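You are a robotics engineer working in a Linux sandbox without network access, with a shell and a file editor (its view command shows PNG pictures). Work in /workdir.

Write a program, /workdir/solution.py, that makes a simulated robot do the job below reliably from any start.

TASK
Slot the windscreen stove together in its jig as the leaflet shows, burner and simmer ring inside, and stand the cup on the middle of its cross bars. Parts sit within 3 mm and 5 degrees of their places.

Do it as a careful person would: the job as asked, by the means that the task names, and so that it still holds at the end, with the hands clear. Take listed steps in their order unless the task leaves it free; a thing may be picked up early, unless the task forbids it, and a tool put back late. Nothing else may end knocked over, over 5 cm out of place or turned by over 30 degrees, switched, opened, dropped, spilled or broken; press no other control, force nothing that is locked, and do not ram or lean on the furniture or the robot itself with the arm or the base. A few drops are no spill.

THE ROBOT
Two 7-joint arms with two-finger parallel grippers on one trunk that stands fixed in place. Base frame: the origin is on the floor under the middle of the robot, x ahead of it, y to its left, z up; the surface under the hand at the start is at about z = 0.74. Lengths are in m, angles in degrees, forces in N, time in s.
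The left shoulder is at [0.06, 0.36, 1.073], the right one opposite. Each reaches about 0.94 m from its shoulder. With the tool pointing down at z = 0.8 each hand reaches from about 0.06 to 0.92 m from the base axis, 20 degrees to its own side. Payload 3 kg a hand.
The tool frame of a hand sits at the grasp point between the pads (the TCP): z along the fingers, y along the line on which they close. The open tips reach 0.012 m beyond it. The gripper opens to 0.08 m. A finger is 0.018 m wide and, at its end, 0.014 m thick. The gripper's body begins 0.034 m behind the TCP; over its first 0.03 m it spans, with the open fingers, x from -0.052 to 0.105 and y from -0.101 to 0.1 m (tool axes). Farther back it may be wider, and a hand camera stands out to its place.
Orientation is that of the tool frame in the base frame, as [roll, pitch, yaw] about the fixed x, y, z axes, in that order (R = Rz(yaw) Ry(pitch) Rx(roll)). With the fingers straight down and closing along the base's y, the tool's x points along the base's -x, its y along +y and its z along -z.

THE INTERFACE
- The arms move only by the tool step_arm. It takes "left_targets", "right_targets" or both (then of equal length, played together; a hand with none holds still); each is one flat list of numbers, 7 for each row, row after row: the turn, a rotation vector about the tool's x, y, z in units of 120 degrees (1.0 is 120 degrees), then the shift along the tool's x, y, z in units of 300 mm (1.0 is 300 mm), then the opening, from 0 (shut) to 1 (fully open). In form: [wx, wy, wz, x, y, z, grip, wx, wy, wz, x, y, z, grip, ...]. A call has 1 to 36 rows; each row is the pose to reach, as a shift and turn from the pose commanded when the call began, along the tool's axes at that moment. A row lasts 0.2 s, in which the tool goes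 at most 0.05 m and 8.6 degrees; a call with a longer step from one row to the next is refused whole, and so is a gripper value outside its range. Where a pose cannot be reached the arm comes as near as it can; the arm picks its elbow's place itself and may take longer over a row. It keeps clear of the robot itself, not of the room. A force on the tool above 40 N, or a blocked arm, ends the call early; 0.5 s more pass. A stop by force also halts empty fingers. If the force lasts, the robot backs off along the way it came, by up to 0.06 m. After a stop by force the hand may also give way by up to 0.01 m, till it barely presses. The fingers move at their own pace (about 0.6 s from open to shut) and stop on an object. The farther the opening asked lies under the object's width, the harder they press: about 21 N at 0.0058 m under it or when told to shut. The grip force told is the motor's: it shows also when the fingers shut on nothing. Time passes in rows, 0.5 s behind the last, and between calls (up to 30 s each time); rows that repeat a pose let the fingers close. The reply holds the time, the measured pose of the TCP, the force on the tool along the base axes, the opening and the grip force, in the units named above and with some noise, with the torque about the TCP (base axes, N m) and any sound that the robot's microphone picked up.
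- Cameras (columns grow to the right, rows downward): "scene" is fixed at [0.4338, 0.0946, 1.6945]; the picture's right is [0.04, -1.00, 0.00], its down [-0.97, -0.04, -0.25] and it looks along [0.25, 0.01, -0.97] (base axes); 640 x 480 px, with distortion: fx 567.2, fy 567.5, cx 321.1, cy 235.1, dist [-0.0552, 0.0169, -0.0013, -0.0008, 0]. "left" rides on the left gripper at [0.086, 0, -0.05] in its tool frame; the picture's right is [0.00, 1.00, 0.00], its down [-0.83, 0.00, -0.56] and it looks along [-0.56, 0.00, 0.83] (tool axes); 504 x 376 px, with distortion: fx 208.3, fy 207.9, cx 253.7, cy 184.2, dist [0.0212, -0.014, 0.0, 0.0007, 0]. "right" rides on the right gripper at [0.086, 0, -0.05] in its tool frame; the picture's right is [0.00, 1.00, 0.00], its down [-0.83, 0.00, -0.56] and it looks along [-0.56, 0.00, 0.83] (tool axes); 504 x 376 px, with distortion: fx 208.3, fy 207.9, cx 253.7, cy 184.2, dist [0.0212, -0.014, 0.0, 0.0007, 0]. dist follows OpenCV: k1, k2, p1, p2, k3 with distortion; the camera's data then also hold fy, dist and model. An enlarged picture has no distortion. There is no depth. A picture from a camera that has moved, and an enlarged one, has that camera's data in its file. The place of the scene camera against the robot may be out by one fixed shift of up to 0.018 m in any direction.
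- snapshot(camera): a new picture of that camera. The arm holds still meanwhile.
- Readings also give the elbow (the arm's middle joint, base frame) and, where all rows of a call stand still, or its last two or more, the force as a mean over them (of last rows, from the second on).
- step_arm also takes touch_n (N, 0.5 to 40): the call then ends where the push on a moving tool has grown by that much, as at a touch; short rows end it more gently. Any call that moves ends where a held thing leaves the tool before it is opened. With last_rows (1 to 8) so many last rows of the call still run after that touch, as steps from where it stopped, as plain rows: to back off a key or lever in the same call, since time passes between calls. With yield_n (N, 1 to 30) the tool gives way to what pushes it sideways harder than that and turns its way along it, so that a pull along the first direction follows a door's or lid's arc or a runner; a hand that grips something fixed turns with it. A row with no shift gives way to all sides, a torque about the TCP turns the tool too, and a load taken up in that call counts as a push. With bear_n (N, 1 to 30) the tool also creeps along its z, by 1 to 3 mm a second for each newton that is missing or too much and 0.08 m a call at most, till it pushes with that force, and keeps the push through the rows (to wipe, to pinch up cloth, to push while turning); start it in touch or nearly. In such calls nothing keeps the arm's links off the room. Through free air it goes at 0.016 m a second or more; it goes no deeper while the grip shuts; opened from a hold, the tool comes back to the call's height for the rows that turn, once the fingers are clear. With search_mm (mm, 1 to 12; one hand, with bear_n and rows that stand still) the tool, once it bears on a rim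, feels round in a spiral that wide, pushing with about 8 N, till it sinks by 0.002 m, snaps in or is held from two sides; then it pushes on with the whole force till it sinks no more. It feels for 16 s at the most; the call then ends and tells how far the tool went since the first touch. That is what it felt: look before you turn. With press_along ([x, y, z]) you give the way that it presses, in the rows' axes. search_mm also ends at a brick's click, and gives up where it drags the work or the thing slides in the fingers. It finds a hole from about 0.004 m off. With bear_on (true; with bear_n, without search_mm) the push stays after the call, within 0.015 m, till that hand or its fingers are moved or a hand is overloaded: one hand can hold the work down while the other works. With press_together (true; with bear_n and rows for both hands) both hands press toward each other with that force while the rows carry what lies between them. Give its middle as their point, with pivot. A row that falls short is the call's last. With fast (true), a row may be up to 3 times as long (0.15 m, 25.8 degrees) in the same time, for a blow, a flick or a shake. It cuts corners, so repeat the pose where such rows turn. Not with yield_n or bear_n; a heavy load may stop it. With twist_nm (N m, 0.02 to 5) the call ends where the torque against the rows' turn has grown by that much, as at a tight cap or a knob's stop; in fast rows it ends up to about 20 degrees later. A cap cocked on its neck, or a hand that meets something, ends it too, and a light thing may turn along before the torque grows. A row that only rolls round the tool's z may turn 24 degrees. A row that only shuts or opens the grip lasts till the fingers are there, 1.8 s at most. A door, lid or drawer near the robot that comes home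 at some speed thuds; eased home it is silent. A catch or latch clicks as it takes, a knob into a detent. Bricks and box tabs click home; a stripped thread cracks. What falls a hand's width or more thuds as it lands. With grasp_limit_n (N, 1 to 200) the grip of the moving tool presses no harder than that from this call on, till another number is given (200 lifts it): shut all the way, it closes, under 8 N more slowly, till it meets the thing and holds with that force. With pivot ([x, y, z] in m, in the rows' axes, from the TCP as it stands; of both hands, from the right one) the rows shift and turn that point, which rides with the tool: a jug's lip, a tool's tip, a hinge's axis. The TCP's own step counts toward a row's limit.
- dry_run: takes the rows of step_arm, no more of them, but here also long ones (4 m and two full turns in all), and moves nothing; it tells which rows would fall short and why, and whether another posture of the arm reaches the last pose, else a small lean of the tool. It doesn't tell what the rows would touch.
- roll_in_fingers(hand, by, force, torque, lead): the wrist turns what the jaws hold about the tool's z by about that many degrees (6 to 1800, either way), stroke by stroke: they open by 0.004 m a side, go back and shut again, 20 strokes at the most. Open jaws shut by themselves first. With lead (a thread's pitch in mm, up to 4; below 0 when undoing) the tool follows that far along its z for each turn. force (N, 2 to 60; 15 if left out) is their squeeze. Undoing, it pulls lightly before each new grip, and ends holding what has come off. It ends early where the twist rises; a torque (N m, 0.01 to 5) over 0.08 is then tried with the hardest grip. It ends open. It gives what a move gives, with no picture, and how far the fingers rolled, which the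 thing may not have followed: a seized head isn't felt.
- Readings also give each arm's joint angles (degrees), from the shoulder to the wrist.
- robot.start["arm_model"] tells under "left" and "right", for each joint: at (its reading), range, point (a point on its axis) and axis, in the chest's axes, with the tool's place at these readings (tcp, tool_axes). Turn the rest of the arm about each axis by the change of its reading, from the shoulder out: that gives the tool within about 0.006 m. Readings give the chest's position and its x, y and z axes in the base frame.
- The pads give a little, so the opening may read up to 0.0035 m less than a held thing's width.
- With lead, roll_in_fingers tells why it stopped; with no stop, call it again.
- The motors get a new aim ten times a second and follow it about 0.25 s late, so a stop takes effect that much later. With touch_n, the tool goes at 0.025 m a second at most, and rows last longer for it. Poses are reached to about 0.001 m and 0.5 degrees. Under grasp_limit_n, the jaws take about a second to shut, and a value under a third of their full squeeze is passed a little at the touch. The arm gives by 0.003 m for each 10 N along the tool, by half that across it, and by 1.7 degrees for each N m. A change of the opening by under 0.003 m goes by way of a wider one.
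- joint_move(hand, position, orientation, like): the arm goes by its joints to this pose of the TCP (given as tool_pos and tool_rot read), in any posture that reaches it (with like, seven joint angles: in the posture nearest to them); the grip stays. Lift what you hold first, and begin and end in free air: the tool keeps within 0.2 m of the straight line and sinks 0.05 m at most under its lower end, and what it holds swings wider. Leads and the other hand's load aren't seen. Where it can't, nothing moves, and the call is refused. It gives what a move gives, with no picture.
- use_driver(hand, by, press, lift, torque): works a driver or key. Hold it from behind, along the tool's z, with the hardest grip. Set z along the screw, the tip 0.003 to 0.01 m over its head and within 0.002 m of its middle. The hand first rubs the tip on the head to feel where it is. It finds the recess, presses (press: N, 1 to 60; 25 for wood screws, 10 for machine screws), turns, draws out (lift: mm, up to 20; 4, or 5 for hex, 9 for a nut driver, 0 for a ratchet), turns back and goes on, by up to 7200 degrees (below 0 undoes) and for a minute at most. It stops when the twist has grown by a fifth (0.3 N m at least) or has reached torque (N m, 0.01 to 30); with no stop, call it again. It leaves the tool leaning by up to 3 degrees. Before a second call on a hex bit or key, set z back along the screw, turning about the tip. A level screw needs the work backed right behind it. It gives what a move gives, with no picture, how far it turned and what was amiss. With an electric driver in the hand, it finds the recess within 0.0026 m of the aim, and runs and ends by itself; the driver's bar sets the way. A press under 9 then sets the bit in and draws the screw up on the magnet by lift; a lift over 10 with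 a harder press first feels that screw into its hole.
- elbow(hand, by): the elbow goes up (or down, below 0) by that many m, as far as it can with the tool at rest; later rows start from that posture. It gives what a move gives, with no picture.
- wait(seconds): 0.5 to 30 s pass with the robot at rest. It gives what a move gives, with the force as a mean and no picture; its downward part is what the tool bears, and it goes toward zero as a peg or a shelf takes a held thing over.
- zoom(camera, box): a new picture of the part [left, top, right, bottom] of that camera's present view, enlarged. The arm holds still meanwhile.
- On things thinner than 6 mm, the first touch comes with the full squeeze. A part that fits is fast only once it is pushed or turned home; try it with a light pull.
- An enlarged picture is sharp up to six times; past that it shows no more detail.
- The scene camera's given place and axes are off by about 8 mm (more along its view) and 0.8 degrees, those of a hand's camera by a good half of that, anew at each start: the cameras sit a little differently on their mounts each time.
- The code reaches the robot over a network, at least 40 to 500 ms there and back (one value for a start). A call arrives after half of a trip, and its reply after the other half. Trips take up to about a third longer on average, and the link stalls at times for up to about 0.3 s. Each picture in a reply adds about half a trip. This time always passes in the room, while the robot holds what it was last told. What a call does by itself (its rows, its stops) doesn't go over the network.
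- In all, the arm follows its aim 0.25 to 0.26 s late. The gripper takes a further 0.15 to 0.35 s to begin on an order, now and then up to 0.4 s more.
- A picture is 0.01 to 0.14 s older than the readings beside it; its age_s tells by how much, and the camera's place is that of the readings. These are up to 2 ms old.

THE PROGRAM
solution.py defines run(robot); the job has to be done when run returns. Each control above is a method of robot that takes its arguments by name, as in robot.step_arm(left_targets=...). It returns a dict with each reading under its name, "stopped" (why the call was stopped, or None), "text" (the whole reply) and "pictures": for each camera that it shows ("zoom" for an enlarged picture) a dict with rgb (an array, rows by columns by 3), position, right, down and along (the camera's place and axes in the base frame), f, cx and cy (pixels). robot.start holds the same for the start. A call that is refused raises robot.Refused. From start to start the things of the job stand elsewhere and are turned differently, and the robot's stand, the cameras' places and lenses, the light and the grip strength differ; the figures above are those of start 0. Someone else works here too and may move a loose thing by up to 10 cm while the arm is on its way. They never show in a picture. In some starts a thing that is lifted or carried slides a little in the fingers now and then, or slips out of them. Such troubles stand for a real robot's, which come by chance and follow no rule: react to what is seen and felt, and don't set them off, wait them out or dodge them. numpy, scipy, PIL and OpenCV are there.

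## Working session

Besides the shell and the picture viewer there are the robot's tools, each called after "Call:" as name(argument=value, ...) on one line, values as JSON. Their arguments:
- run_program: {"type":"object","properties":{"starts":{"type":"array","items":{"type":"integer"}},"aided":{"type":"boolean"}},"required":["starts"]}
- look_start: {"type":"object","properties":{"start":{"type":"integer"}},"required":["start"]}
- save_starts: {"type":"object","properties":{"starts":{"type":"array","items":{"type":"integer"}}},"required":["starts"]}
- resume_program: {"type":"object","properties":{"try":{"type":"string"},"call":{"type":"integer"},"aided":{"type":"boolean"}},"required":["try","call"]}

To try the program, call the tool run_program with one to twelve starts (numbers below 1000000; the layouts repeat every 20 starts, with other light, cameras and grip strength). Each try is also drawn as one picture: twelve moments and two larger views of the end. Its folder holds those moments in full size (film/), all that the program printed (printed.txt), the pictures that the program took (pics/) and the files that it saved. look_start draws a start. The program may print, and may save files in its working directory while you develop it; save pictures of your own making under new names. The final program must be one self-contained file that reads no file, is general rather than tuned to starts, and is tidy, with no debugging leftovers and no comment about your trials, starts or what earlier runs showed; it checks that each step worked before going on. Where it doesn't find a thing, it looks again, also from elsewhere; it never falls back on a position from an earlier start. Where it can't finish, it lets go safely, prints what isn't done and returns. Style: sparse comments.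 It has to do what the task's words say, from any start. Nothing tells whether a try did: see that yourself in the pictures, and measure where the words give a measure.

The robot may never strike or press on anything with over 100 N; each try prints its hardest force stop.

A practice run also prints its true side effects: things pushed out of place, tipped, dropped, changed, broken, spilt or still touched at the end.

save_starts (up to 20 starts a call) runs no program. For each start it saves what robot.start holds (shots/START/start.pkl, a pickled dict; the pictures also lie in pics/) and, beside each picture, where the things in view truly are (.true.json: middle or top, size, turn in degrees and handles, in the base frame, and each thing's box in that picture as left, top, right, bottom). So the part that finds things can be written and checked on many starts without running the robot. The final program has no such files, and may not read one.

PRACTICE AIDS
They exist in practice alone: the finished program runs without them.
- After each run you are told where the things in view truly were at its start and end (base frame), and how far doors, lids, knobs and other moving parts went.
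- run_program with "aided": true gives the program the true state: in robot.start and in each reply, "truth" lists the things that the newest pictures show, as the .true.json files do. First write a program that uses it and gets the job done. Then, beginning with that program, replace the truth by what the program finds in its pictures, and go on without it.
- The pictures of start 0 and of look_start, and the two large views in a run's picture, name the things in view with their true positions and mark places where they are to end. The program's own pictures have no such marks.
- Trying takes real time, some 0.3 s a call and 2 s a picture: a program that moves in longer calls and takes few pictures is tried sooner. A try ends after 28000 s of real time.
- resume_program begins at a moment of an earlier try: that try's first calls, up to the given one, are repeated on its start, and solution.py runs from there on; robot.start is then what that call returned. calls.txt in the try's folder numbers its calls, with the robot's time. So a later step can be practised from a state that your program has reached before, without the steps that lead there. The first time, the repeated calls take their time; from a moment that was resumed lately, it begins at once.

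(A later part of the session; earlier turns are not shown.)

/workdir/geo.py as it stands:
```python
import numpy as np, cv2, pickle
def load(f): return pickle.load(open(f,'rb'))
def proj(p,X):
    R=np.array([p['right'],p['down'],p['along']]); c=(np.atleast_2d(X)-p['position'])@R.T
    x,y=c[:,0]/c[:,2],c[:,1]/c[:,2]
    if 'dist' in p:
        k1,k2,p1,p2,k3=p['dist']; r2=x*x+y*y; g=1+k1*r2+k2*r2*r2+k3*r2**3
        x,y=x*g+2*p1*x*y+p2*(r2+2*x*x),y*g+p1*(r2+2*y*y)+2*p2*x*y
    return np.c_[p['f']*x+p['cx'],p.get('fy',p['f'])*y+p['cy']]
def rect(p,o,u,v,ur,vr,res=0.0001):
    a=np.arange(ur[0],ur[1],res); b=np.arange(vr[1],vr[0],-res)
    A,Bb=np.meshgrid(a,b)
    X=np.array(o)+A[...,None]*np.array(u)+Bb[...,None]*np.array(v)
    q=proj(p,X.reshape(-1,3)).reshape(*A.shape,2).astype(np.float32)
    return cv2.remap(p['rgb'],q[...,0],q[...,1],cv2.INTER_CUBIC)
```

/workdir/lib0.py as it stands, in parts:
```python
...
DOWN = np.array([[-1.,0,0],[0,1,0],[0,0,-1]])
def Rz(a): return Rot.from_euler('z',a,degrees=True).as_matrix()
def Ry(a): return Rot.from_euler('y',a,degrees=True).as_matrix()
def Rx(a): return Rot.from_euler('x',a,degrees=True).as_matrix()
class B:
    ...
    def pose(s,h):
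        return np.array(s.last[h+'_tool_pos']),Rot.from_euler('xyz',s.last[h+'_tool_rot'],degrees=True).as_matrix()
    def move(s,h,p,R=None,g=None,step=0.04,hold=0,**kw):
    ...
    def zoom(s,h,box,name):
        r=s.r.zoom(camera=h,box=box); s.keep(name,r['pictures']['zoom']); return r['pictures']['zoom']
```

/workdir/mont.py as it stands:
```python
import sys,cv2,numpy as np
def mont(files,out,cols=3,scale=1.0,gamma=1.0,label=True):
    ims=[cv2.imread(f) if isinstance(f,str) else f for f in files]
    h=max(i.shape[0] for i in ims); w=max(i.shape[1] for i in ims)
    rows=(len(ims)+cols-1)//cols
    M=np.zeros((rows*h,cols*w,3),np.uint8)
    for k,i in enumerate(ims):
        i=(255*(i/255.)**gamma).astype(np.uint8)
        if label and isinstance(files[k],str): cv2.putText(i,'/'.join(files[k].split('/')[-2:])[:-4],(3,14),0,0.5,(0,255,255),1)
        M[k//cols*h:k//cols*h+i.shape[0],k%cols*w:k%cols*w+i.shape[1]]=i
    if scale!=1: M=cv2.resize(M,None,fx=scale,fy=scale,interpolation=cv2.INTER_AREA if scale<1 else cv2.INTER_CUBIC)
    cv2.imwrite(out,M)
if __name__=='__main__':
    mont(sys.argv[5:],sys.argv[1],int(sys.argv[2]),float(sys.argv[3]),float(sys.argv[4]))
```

View /workdir/tmp/a.png

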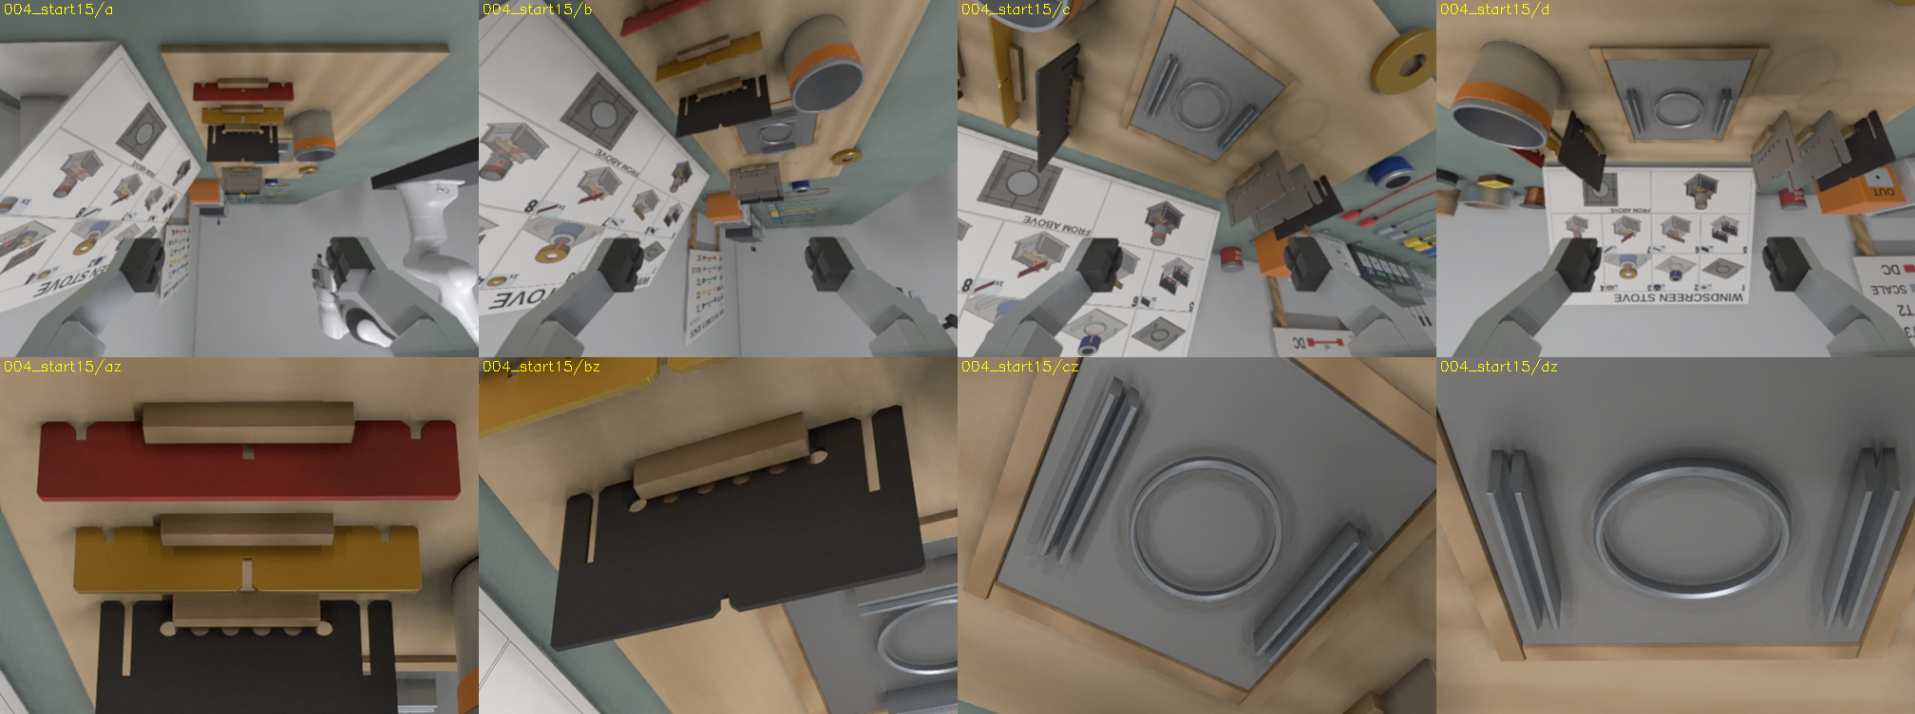

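```bash
cd /workdir && cat > t1.py <<'EOF'
from geo import *
from scipy.spatial.transform import Rotation as Rot
np.set_printoptions(precision=4,suppress=True,linewidth=150)
def rel(p,r,h):
    R=Rot.from_euler('xyz',r[h+'_tool_rot'],degrees=True).as_matrix(); t=np.array(r[h+'_tool_pos'])
    return R.T@(p['position']-t), R.T@p['right'], R.T@p['along'], p['f'],p['cx'],p['cy']
for n in 'a az b bz c cz d dz'.split():
    p=load(f'runs/004_start15/{n}.pkl'); print(n,*rel(p,p['reading'],'right'),p['age_s'])
for n in 'r0 r1 r1z'.split():
    p=load(f'runs/002_start0/{n}.pkl'); print(n,*rel(p,p['reading'],'right'),p['age_s'])
for i in range(0,20,2):
    d=load(f'shots/{i}/start.pkl')
    for h in('left','right'): print(i,h,*rel(d['pictures'][h],d,h),d['pictures'][h]['dist'])
EOF
python3 t1.py
```

```text
a [ 0.086  -0.0001 -0.0498] [-0.0029  1.      0.0002] [-0.5637 -0.0017  0.826 ] 208.3 253.7 184.2 0.015
az [ 0.0856  0.     -0.0502] [-0.0037  1.      0.0023] [-0.5637 -0.0041  0.826 ] 874.7 250.6 478.1 0.015
b [ 0.0853 -0.0003 -0.0499] [ 0.0015  1.     -0.0013] [-0.5626  0.0019  0.8267] 208.3 253.7 184.2 0.044
bz [ 0.0853 -0.0004 -0.05  ] [ 0.0017  1.     -0.0012] [-0.5629  0.002   0.8265] 812.0 256.8 462.7 0.034
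c [ 0.0852  0.0011 -0.0509] [-0.     1.    -0.001] [-0.5623  0.0009  0.8269] 208.3 253.7 184.2 0.029
cz [ 0.0853  0.0012 -0.0509] [ 0.0002  1.     -0.001 ] [-0.5623  0.0009  0.8269] 610.6 252.8 394.4 0.025
d [ 0.0864  0.0027 -0.0517] [ 0.0014  1.     -0.0018] [-0.5621  0.0024  0.8271] 208.3 253.7 184.2 0.038
dz [ 0.0861  0.0023 -0.052 ] [-0.002   1.     -0.0017] [-0.5627  0.0003  0.8267] 811.3 260.6 450.9 0.038
r0 [ 0.0873  0.0018 -0.0506] [ 0.0001  1.     -0.0009] [-0.563   0.0008  0.8265] 208.3 253.7 184.2 0.044
r1 [ 0.0858  0.0007 -0.0512] [-0.0005  1.      0.0001] [-0.5625 -0.0003  0.8268] 208.3 253.7 184.2 0.031
r1z [ 0.0858  0.0007 -0.0513] [-0.0004  1.      0.0001] [-0.5625 -0.0002  0.8268] 403.4 259.4 316.6 0.047
0 left [ 0.0856 -0.0006 -0.0503] [-0.      1.     -0.0008] [-0.5618  0.0006  0.8272] 208.3 253.7 184.2 [ 0.0212 -0.014   0.      0.0007  0.    ]
0 right [ 0.0869  0.0007 -0.051 ] [ 0.0002  1.     -0.0005] [-0.5619  0.0006  0.8272] 208.3 253.7 184.2 [ 0.0212 -0.014   0.      0.0007  0.    ]
2 left [ 0.0861  0.0008 -0.0502] [ 0.0001  1.     -0.0009] [-0.5628  0.0008  0.8266] 208.3 253.7 184.2 [ 0.0212 -0.014   0.      0.0007  0.    ]
2 right [ 0.0837 -0.0009 -0.0471] [ 0.0019  1.     -0.0008] [-0.5626  0.0018  0.8267] 208.3 253.7 184.2 [ 0.0212 -0.014   0.      0.0007  0.    ]
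4 left [ 0.0853  0.0003 -0.0505] [ 0.0005  1.     -0.0004] [-0.5618  0.0006  0.8273] 208.3 253.7 184.2 [ 0.0212 -0.014   0.      0.0007  0.    ]
4 right [ 0.0873  0.0003 -0.051 ] [0.0005 1.     0.0001] [-0.5617  0.0002  0.8273] 208.3 253.7 184.2 [ 0.0212 -0.014   0.      0.0007  0.    ]
6 left [ 0.0873  0.0002 -0.0501] [ 0.0008  1.     -0.0004] [-0.5606  0.0008  0.8281] 208.3 253.7 184.2 [ 0.0212 -0.014   0.      0.0007  0.    ]
6 right [ 0.0857 -0.001  -0.0514] [ 0.001   1.     -0.0005] [-0.5606  0.0009  0.828 ] 208.3 253.7 184.2 [ 0.0212 -0.014   0.      0.0007  0.    ]
8 left [ 0.085   0.0004 -0.049 ] [-0.0011  1.     -0.0016] [-0.5611  0.0007  0.8278] 208.3 253.7 184.2 [ 0.0212 -0.014   0.      0.0007  0.    ]
8 right [ 0.0873 -0.0007 -0.0511] [-0.0015  1.     -0.0017] [-0.5614  0.0006  0.8276] 208.3 253.7 184.2 [ 0.0212 -0.014   0.      0.0007  0.    ]
10 left [ 0.0855  0.0005 -0.0504] [0.0021 1.     0.0008] [-0.5628  0.0005  0.8266] 208.3 253.7 184.2 [ 0.0212 -0.014   0.      0.0007  0.    ]
10 right [ 0.0869 -0.0005 -0.0511] [0.002  1.     0.0008] [-0.5633  0.0004  0.8263] 208.3 253.7 184.2 [ 0.0212 -0.014   0.      0.0007  0.    ]
12 left [ 0.0862  0.0006 -0.0503] [0.0007 1.     0.0006] [-0.562  -0.0001  0.8272] 208.3 253.7 184.2 [ 0.0212 -0.014   0.      0.0007  0.    ]
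12 right [ 0.0869 -0.001  -0.051 ] [ 0.0008  1.     -0.0002] [-0.5617  0.0005  0.8273] 208.3 253.7 184.2 [ 0.0212 -0.014   0.      0.0007  0.    ]
14 left [ 0.0856  0.0007 -0.0503] [0.0026 1.     0.0009] [-0.5623  0.0008  0.8268] 208.3 253.7 184.2 [ 0.0212 -0.014   0.      0.0007  0.    ]
14 right [ 0.0876 -0.0003 -0.0511] [0.002  1.     0.0005] [-0.5619  0.0008  0.8273] 208.3 253.7 184.2 [ 0.0212 -0.014   0.      0.0007  0.    ]
16 left [ 0.0863  0.0008 -0.0504] [0.0009 1.     0.0021] [-0.5612 -0.0012  0.8277] 208.3 253.7 184.2 [ 0.0212 -0.014   0.      0.0007  0.    ]
16 right [ 0.0869 -0.0008 -0.0509] [0.0007 1.     0.0025] [-0.5609 -0.0017  0.8279] 208.3 253.7 184.2 [ 0.0212 -0.014   0.      0.0007  0.    ]
18 left [ 0.0852 -0.0004 -0.0503] [ 0.0004  1.     -0.0005] [-0.5615  0.0007  0.8276] 208.3 253.7 184.2 [ 0.0212 -0.014   0.      0.0007  0.    ]
18 right [ 0.0869  0.0007 -0.051 ] [ 0.0009  1.     -0.0008] [-0.5614  0.0013  0.8276] 208.3 253.7 184.2 [ 0.0212 -0.014   0.      0.0007  0.    ]
```

```bash
cd /workdir && python3 mont.py tmp/a.png 2 1.9 0.7 runs/004_start15/{cz,dz}.png; python3 - <<'EOF'
import cv2,numpy as np
a=cv2.imread('/workdir/runs/003_start15/P4.png'); a=(255*(a/255.)**0.7).astype(np.uint8)
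b=np.hstack([cv2.resize(a[100:280,90:330],None,fx=4,fy=4,interpolation=cv2.INTER_CUBIC),cv2.resize(a[230:410,230:470],None,fx=4,fy=4,interpolation=cv2.INTER_CUBIC)])
cv2.imwrite('/workdir/tmp/b.png',b)
EOF
```

```text
(no output)
```

View /workdir/tmp/a.png

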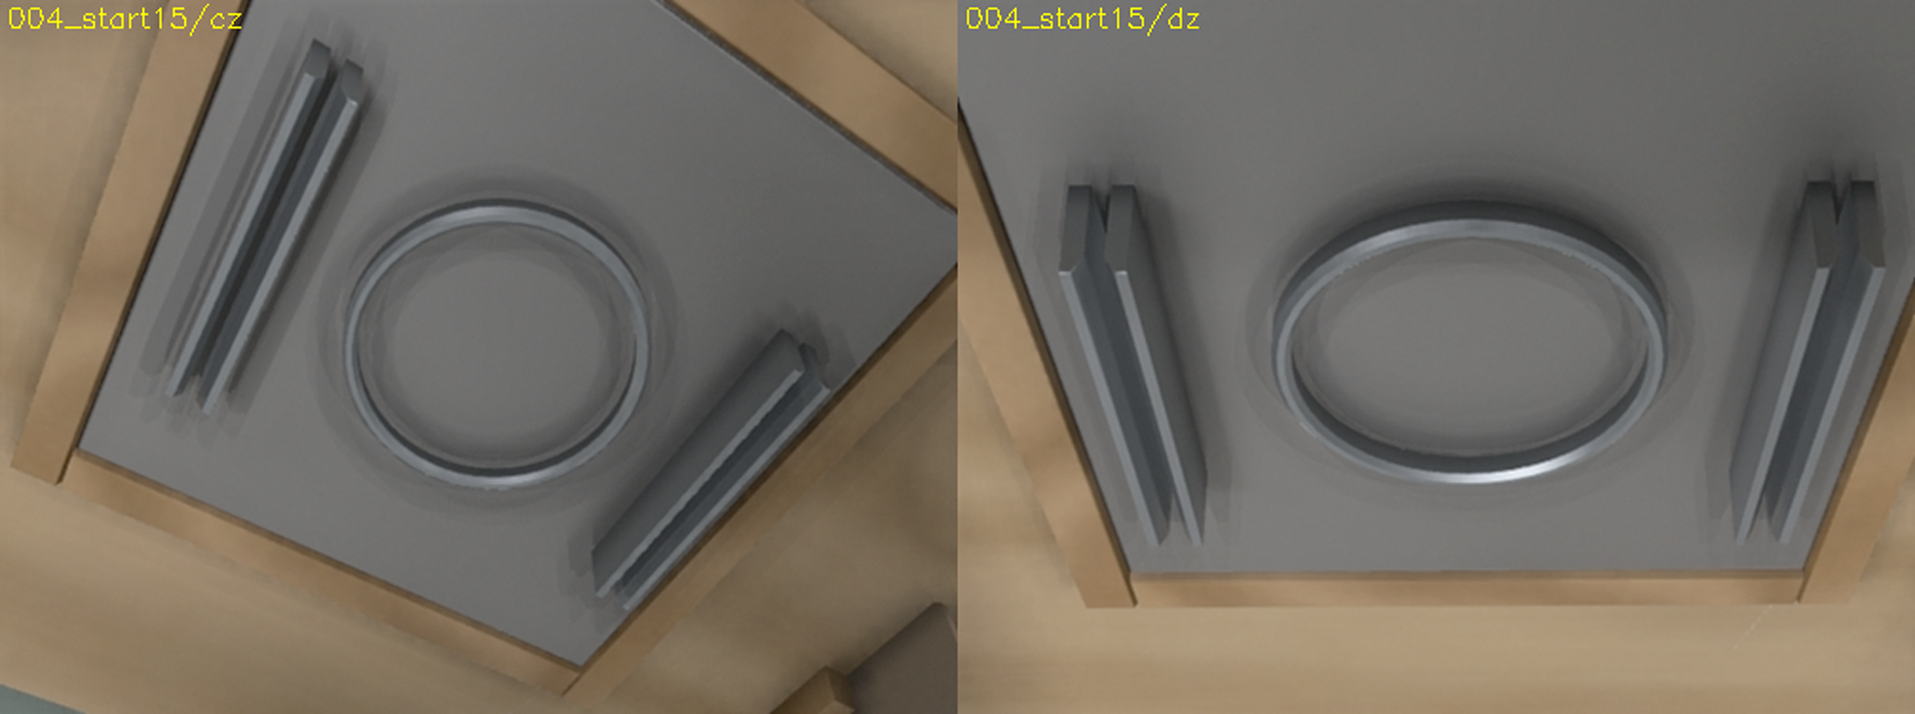

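View /workdir/tmp/b.png

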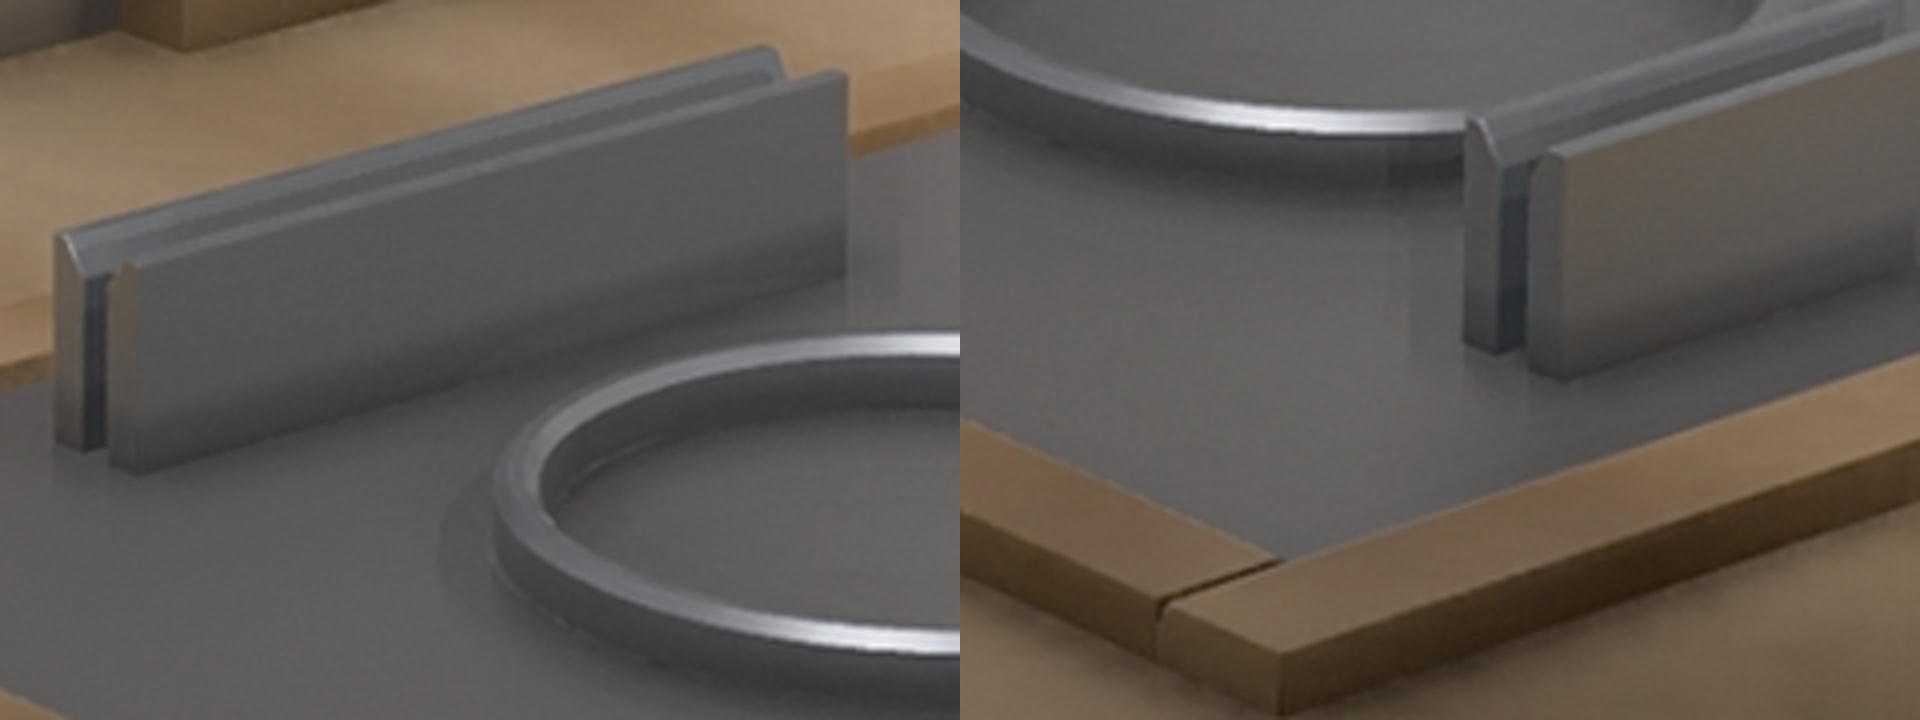

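```bash
cd /workdir && cat > t2.py <<'EOF'
from geo import *
from scipy.spatial.transform import Rotation as Rot
from scipy.optimize import least_squares
np.set_printoptions(precision=4,suppress=True,linewidth=150)
def pnp(p,X,U):
    def cam(x):
        q=dict(p); R=Rot.from_rotvec(x[:3]).as_matrix()
        for k in('right','down','along'): q[k]=R@p[k]
        q['position']=p['position']+x[3:]; return q
    s=least_squares(lambda x:np.r_[(proj(cam(x),np.array(X))-U).ravel(),x[:3]*20,x[3:]*20],np.zeros(6)); print(s.x,s.fun[:-6].round(1))
    return cam(s.x)
def grid(im,res,ur,vr):
    im=(255*(im/255.)**0.6).astype(np.uint8)[...,::-1].copy()
    for u in np.arange(np.ceil(ur[0]*100)/100,ur[1],0.01):
        x=int(round((u-ur[0])/res)); cv2.line(im,(x,0),(x,8),(0,255,255),1); cv2.putText(im,f'{u*1000:.0f}',(x+2,20),0,0.4,(0,255,255))
    for v in np.arange(np.ceil(vr[0]*100)/100,vr[1],0.01):
        y=int(round((vr[1]-v)/res)); cv2.line(im,(0,y),(8,y),(0,255,255),1); cv2.putText(im,f'{v*1000:.0f}',(10,y+4),0,0.4,(0,255,255))
    return im
out=[]
p=load('runs/003_start15/P0.pkl')
c=np.array([0.805,0.061,0.752])
# front face corners of first silver wall
q=pnp(p,c+np.array([[-.057,-0.002,0],[.057,-0.002,0],[.057,0,.062],[-.057,0,.062]]),np.array([[187,383],[492.5,307],[491,100],[181,160]]))
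out.append(grid(rect(q,c+[0,-0.002,0],[1,0,0],[0,0.032,1],(-.065,.065),(-.005,.07),0.00014),0.00014,(-.065,.065),(-.005,.07)))
p=load('runs/004_start15/bz.pkl'); c=np.array([0.805,-0.181,0.752])
a=rect(p,c,[1,0,0],[0,-0.032,1],(-.065,.065),(-.005,.07),0.00014)
out.append(grid(a,0.00014,(-.065,.065),(-.005,.07)))
p=load('runs/004_start15/az.pkl')
for y in(-0.23,-0.28):
    c=np.array([0.805,y-0.001,0.752])
    out.append(grid(rect(p,c,[1,0,0],[0,0,1],(-.065,.065),(-.015,.04),0.00014),0.00014,(-.065,.065),(-.015,.04)))
from mont import mont
mont(out,'tmp/a.png',2)
EOF
python3 t2.py
```

```text
[ 0.0061 -0.0026 -0.0083 -0.0037  0.0002 -0.0244] [-0.1 -0.2  0.1  0.2 -0.1 -0.3  0.1  0.3]
```

View /workdir/tmp/a.png

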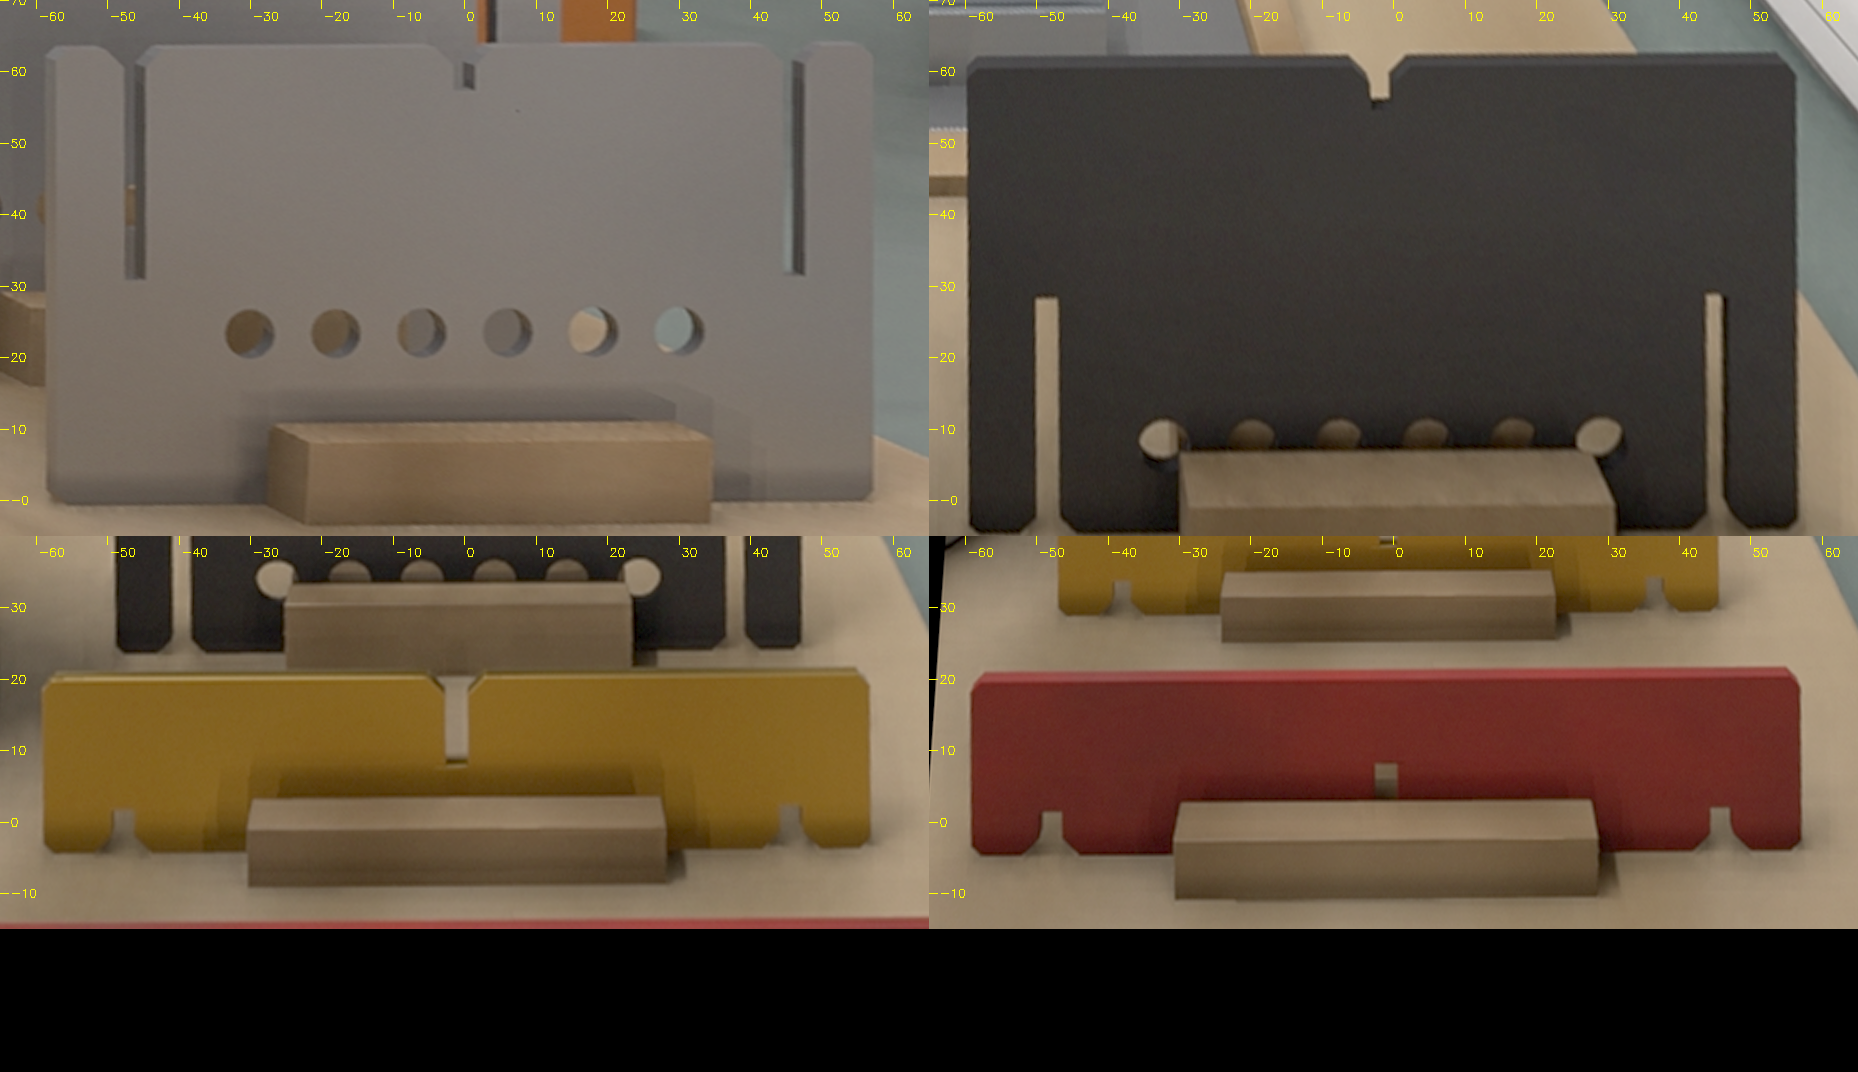

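```bash
cd /workdir && cat > t3.py <<'EOF'
from geo import *
np.set_printoptions(precision=2,suppress=True,linewidth=150)
def back(p,uv,z):
    uv=np.atleast_2d(uv).astype(float)
    d=((uv[:,0]-p['cx'])/p['f'])[:,None]*p['right']+((uv[:,1]-p['cy'])/p['f'])[:,None]*p['down']+p['along']
    return p['position']+d*((z-p['position'][2])/d[:,2])[:,None]
p=load('runs/002_start0/s_floor.pkl'); print(p['f'],p['cx'],p['cy'])
o=back(p,[[120,46],[510,66],[498,447],[95,427]],0.757); c=o.mean(0); print(c*1000); print((o-c)*1000)
print((back(p,[[147,74],[481,92],[471,419],[125,402]],0.757)-c)*1000)
print((back(p,[[168,144],[173,144],[187,145],[192,145],[158,307],[163,307],[179,308],[184,308],[429,157],[433,157],[448,158],[453,158],[420,321],[444,322]],0.769)-c)*1000)
print((back(p,[[227,240],[234,240],[378,246],[384,246],[310,166],[310,173]],0.759)-c)*1000)
# heights from the oblique scene zoom
p=load('runs/003_start15/P4.pkl'); print(p['f'])
def height(top,bot,zb):
    b=back(p,bot,zb)[0]; zs=np.arange(-0.005,0.03,0.00005)
    q=proj(p,b+zs[:,None]*[0,0,1]); return zs[np.argmin(np.abs(q[:,1]-top[1]))]*1000
f=lambda x,y:[90+x/4,100+y/4]; g=lambda x,y:[230+(x-960)/4,230+y/4]
print('rail',height(f(137,265),f(137,474),0.75),height(g(1565,155),g(1565,380),0.75),'jig',height(g(1283,654),g(1283,716),0.75),'ring',height(g(1300,133),g(1300,176),0.75))
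EOF
python3 t3.py
```

```text
2718.9 204.9 288.1
[698.85  70.32 757.  ]
[[ 71.63  70.37   0.  ]
 [ 70.26 -72.01   0.  ]
 [-71.36 -70.07   0.  ]
 [-70.52  71.71   0.  ]]
[[ 61.28  59.99   0.  ]
 [ 59.8  -61.64   0.  ]
 [-61.75 -60.4    0.  ]
 [-61.07  61.63   0.  ]]
[[ 31.09  50.72  12.  ]
 [ 31.17  48.94  12.  ]
 [ 31.01  43.93  12.  ]
 [ 31.09  42.14  12.  ]
 [-29.06  51.34  12.  ]
 [-28.99  49.59  12.  ]
 [-29.1   43.96  12.  ]
 [-29.02  42.2   12.  ]
 [ 30.38 -42.48  12.  ]
 [ 30.44 -43.9   12.  ]
 [ 30.31 -49.25  12.  ]
 [ 30.39 -51.03  12.  ]
 [-30.03 -40.75  12.  ]
 [-30.01 -49.17  12.  ]]
[[ -0.72  28.21   2.  ]
 [ -0.61  25.71   2.  ]
 [ -0.54 -25.78   2.  ]
 [ -0.45 -27.92   2.  ]
 [ 28.27  -0.47   2.  ]
 [ 25.63  -0.56   2.  ]]
3369.5
rail 14.749999999999877 14.69999999999988 jig 3.7999999999999465 ring 2.899999999999952
```

```bash
cd /workdir && cat >> lib0.py <<'EOF'
    def zoom_at(s,h,target,half,name):
        p,R=s.pose(h)
        pos=p+R@np.array([0.086,0,-0.05]); Rc=np.array([[0,1,0],[-0.827,0,-0.562],[-0.562,0,0.827]])@R.T
        q=Rc@(np.array(target)-pos); u,v=208.3*q[:2]/q[2]+[253.7,184.2]
        w=min(250,max(42,half/q[2]*208.3)); u=np.clip(u,w,504-w); v=np.clip(v,w*.746,376-w*.746)
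        return s.zoom(h,[int(u-w),int(v-w*.746),int(u+w),int(v+w*.746)],name)
EOF
cat lib0.py > solution.py; cat >> solution.py <<'EOF'
def run(robot):
    b=B(robot)
    c=np.array([t['centre'] for t in robot.start['truth'] if 'floor' in t['name']][0]); c[2]=0.755
    for h,o,sg in(('right','left',-1),('left','right',1)):
        b.move(o,[0.45,-sg*0.45,1.05],DOWN)
        k=0
        for yaw,pitch,roll,d,off in [(0,0,0,.22,15),(0,0,0,.15,15),(0,20,0,.2,15),(0,-20,0,.2,10),(0,0,15,.2,15),(0,0,-15,.2,15),(45,0,0,.2,15),(90,0,0,.2,15),(90,-15,0,.2,10),(45,0,0,.3,15),(-45,0,0,.2,15),(-90,0,0,.2,15),(-135,0,0,.2,15),(-90,-15,0,.2,15),(0,0,0,.22,15)]:
            R=Rz(sg*yaw)@Ry(-pitch)@Rx(roll)@DOWN
            a=np.radians(34-off)
            p=c-R@(np.array([0.086,0,-0.05])+d*np.array([-np.sin(a),0,np.cos(a)]))
            r=b.move(h,p,R,hold=2); print(h,k,p,r['stopped'],np.round((np.array(r[h+'_tool_pos'])-p)*1000,1))
            b.zoom_at(h,c,0.105,f'{h}{k:02d}'); k+=1
EOF
```

```text
(no output)
```

Call:
run_program(starts=[13,9], aided=true)

```text
start 13: the program ran to its end; ended at 93 s after 62 calls; force stops 0; side effects: none; picture: runs/006_start13/film.png
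truly, at the start (base frame, m): blue jet burner middle [0.478, 0.018, 0.755], turned 46.0 degrees; brass simmer ring middle [0.699, 0.298, 0.746], turned 113.0 degrees; silver side wall middle [0.705, 0.111, 0.784], turned 0.0 degrees; silver side wall middle [0.705, 0.161, 0.784], turned 0.0 degrees; black end wall middle [0.705, 0.209, 0.784], turned 0.0 degrees; black end wall middle [0.705, -0.131, 0.784], turned 0.0 degrees; brass cross bar middle [0.705, -0.18, 0.764], turned 0.0 degrees; red cross bar middle [0.705, -0.23, 0.764], turned 0.0 degrees; orange banded cup middle [0.541, -0.186, 0.783], turned 89.0 degrees; stove floor plate middle [0.645, -0.01, 0.76], turned -90.0 degrees; slot stove project board middle [0.645, -0.01, 0.752], turned -90.0 degrees; red lead middle [0.584, 0.41, 0.743]; red plug middle [0.702, 0.38, 0.746], turned -90.0 degrees
truly, at the end (base frame, m): blue jet burner middle [0.478, 0.018, 0.755], turned 46.0 degrees; brass simmer ring middle [0.699, 0.298, 0.746], turned 113.0 degrees; silver side wall middle [0.705, 0.111, 0.784], turned 0.0 degrees; silver side wall middle [0.705, 0.161, 0.784], turned 0.0 degrees; black end wall middle [0.705, 0.209, 0.784], turned 0.0 degrees; black end wall middle [0.705, -0.131, 0.784], turned 0.0 degrees; brass cross bar middle [0.705, -0.18, 0.764], turned 0.0 degrees; red cross bar middle [0.705, -0.23, 0.764], turned 0.0 degrees; orange banded cup middle [0.541, -0.186, 0.783], turned 89.0 degrees; stove floor plate middle [0.645, -0.01, 0.76], turned -90.0 degrees; slot stove project board middle [0.645, -0.01, 0.752], turned -90.0 degrees; windscreen stove leaflet middle [0.911, -0.012, 0.873], turned -91.0 degrees; red plug middle [0.702, 0.38, 0.746], turned -90.0 degrees
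right 0 [ 0.65937501 -0.01        0.91301409] None [-0.8  4.2  0.4]
right 1 [ 0.68216478 -0.01        0.84682779] None [ 2.1 -3.1  1.7]
right 2 [ 0.61705049 -0.01        0.89285829] None [-2.7 -0.5 -2.3]
right 3 [ 0.69476126 -0.01        0.87811445] None [ 1.3 -1.8 -0.4]
right 4 [ 0.66588637 -0.04600269  0.88936387] None [0.1 0.3 0.6]
right 5 [0.66588637 0.02600269 0.88936387] None [-0.7  0.2 -0.2]
right 6 [ 0.65976889 -0.02476889  0.89410372] None [-0.1  0.7  1.6]
right 7 [ 0.645      -0.03088637  0.89410372] None [ 0.3 -0.3 -0.6]
right 8 [ 0.645      -0.04884178  0.88198294] None [0.1 0.5 0.1]
right 9 [ 0.63674775 -0.00174775  0.98865557] None [ 1.2 -0.7  1.5]
right 10 [0.65976889 0.00476889 0.89410372] None [-0.8  0.2 -1.2]
right 11 [0.645      0.01088637 0.89410372] None [ 0.4 -1.  -0.8]
right 12 [0.63023111 0.00476889 0.89410372] None [-0.3  0.3 -0.4]
right 13 [0.645      0.04617737 0.88395808] None [-1.1 -0.5  0.5]
right 14 [ 0.65937501 -0.01        0.91301409] None [ 2.6 -0.9  0.6]
left 0 [ 0.65937501 -0.01        0.91301409] None [-0.7 -2.8 -2.3]
left 1 [ 0.68216478 -0.01        0.84682779] None [ 1.5  2.  -1.1]
left 2 [ 0.61705049 -0.01        0.89285829] None [-0.6  1.6  2.4]
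left 3 [ 0.69476126 -0.01        0.87811445] None [-0.5 -2.9 -0.5]
left 4 [ 0.66588637 -0.04600269  0.88936387] None [0.  0.3 0.3]
left 5 [0.66588637 0.02600269 0.88936387] None [-0.5  1.6 -0.3]
left 6 [0.65976889 0.00476889 0.89410372] None [ 0.2 -0.4 -1.1]
left 7 [0.645      0.01088637 0.89410372] None [-0.1 -0.4  0.6]
left 8 [0.645      0.02884178 0.88198294] None [-0.3  0.2 -0.3]
left 9 [ 0.63674775 -0.01825225  0.98865557] None [-0.  -1.9 -0.6]
left 10 [ 0.65976889 -0.02476889  0.89410372] None [-0.2  1.1  0.9]
left 11 [ 0.645      -0.03088637  0.89410372] None [ 0.1  0.1 -0.3]
left 12 [ 0.63023111 -0.02476889  0.89410372] None [-0.5  0.4  0.4]
left 13 [ 0.645      -0.06617737  0.88395808] None [-0.6  0.3 -1.1]
left 14 [ 0.65937501 -0.01        0.91301409] None [ 0.9 -1.2  1.7]

start 9: the program ran to its end; ended at 84 s after 62 calls; force stops 0; side effects: none; picture: runs/006_start9/film.png
truly, at the start (base frame, m): blue jet burner middle [0.775, 0.012, 0.767], turned -89.0 degrees; brass simmer ring middle [0.576, 0.413, 0.748], turned 129.0 degrees; silver side wall middle [0.705, 0.161, 0.784], turned 0.0 degrees; silver side wall middle [0.705, 0.211, 0.784], turned 0.0 degrees; black end wall middle [0.705, 0.259, 0.784], turned 0.0 degrees; black end wall middle [0.705, -0.081, 0.784], turned 0.0 degrees; brass cross bar middle [0.705, -0.13, 0.764], turned 0.0 degrees; red cross bar middle [0.705, -0.18, 0.764], turned 0.0 degrees; orange banded cup middle [0.475, -0.008, 0.771], turned 49.0 degrees; red plug middle [0.702, 0.43, 0.746], turned -90.0 degrees; red lead middle [0.584, 0.46, 0.743]; stove floor plate middle [0.645, 0.04, 0.76], turned -90.0 degrees; slot stove project board middle [0.645, 0.04, 0.752], turned -90.0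 degrees; red plug middle [0.702, 0.49, 0.746], turned -90.0 degrees; windscreen stove leaflet middle [0.921, 0.062, 0.873], turned -89.0 degrees; grey plug middle [0.701, 0.57, 0.745], turned -90.0 degrees
truly, at the end (base frame, m): blue jet burner middle [0.775, 0.012, 0.767], turned -89.0 degrees; brass simmer ring middle [0.576, 0.413, 0.748], turned 129.0 degrees; silver side wall middle [0.705, 0.161, 0.784], turned 0.0 degrees; silver side wall middle [0.705, 0.211, 0.784], turned 0.0 degrees; black end wall middle [0.705, 0.259, 0.784], turned 0.0 degrees; black end wall middle [0.705, -0.081, 0.784], turned 0.0 degrees; brass cross bar middle [0.705, -0.13, 0.764], turned 0.0 degrees; red cross bar middle [0.705, -0.18, 0.764], turned 0.0 degrees; orange banded cup middle [0.475, -0.008, 0.771], turned 49.0 degrees; stove floor plate middle [0.645, 0.04, 0.76], turned -90.0 degrees; slot stove project board middle [0.645, 0.04, 0.752], turned -90.0 degrees; windscreen stove leaflet middle [0.921, 0.062, 0.873], turned -89.0 degrees; red plug middle [0.702, 0.43, 0.746], turned -90.0 degrees; cork sanding block middle [0.765, -0.57, 0.756], turned -67.0 degrees
right 0 [0.65937501 0.04       0.91301409] None [-1.5  0.7 -0.2]
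right 1 [0.68216478 0.04       0.84682779] None [ 1.9  0.6 -0.1]
right 2 [0.61705049 0.04       0.89285829] None [-2.3  1.1  0.8]
right 3 [0.69476126 0.04       0.87811445] None [-3.  -2.2  2.1]
right 4 [0.66588637 0.00399731 0.88936387] None [ 0.1  0.7 -2.1]
right 5 [0.66588637 0.07600269 0.88936387] None [ 0.  -1.8  0.6]
right 6 [0.65976889 0.02523111 0.89410372] None [-0.4  1.2  0.6]
right 7 [0.645      0.01911363 0.89410372] None [-0.4  0.3 -0.4]
right 8 [0.645      0.00115822 0.88198294] None [-0.2  1.1 -0.3]
right 9 [0.63674775 0.04825225 0.98865557] None [ 1.2 -1.5 -0.1]
right 10 [0.65976889 0.05476889 0.89410372] None [ 0.   0.5 -0.9]
right 11 [0.645      0.06088637 0.89410372] None [-0.4  0.1  1.3]
right 12 [0.63023111 0.05476889 0.89410372] None [-0.9 -1.9  0.1]
right 13 [0.645      0.09617737 0.88395808] None [ 0.7  1.2 -1.4]
right 14 [0.65937501 0.04       0.91301409] None [-0.1  0.1  2.2]
left 0 [0.65937501 0.04       0.91301409] None [-0.4 -1.7  1.8]
left 1 [0.68216478 0.04       0.84682779] None [-0.7  0.8  0.5]
left 2 [0.61705049 0.04       0.89285829] None [-1.6  0.7 -1.5]
left 3 [0.69476126 0.04       0.87811445] None [ 0.2 -0.9 -0.1]
left 4 [0.66588637 0.00399731 0.88936387] None [0.4 1.4 0. ]
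left 5 [0.66588637 0.07600269 0.88936387] None [-1.3 -0.1  0.1]
left 6 [0.65976889 0.05476889 0.89410372] None [ 1.9 -0.4  1. ]
left 7 [0.645      0.06088637 0.89410372] None [ 0.4 -0.2 -0.5]
left 8 [0.645      0.07884178 0.88198294] None [ 0.5  0.1 -0.6]
left 9 [0.63674775 0.03174775 0.98865557] None [0.7 0.5 0. ]
left 10 [0.65976889 0.02523111 0.89410372] None [-0.9 -1.2 -0.1]
left 11 [0.645      0.01911363 0.89410372] None [0.3 0.5 0.7]
left 12 [0.63023111 0.02523111 0.89410372] None [-0.5  0.4  0.4]
left 13 [ 0.645      -0.01617737  0.88395808] None [-0.4 -0.  -1.1]
left 14 [0.65937501 0.04       0.91301409] None [1.1 0.2 0.8]
```

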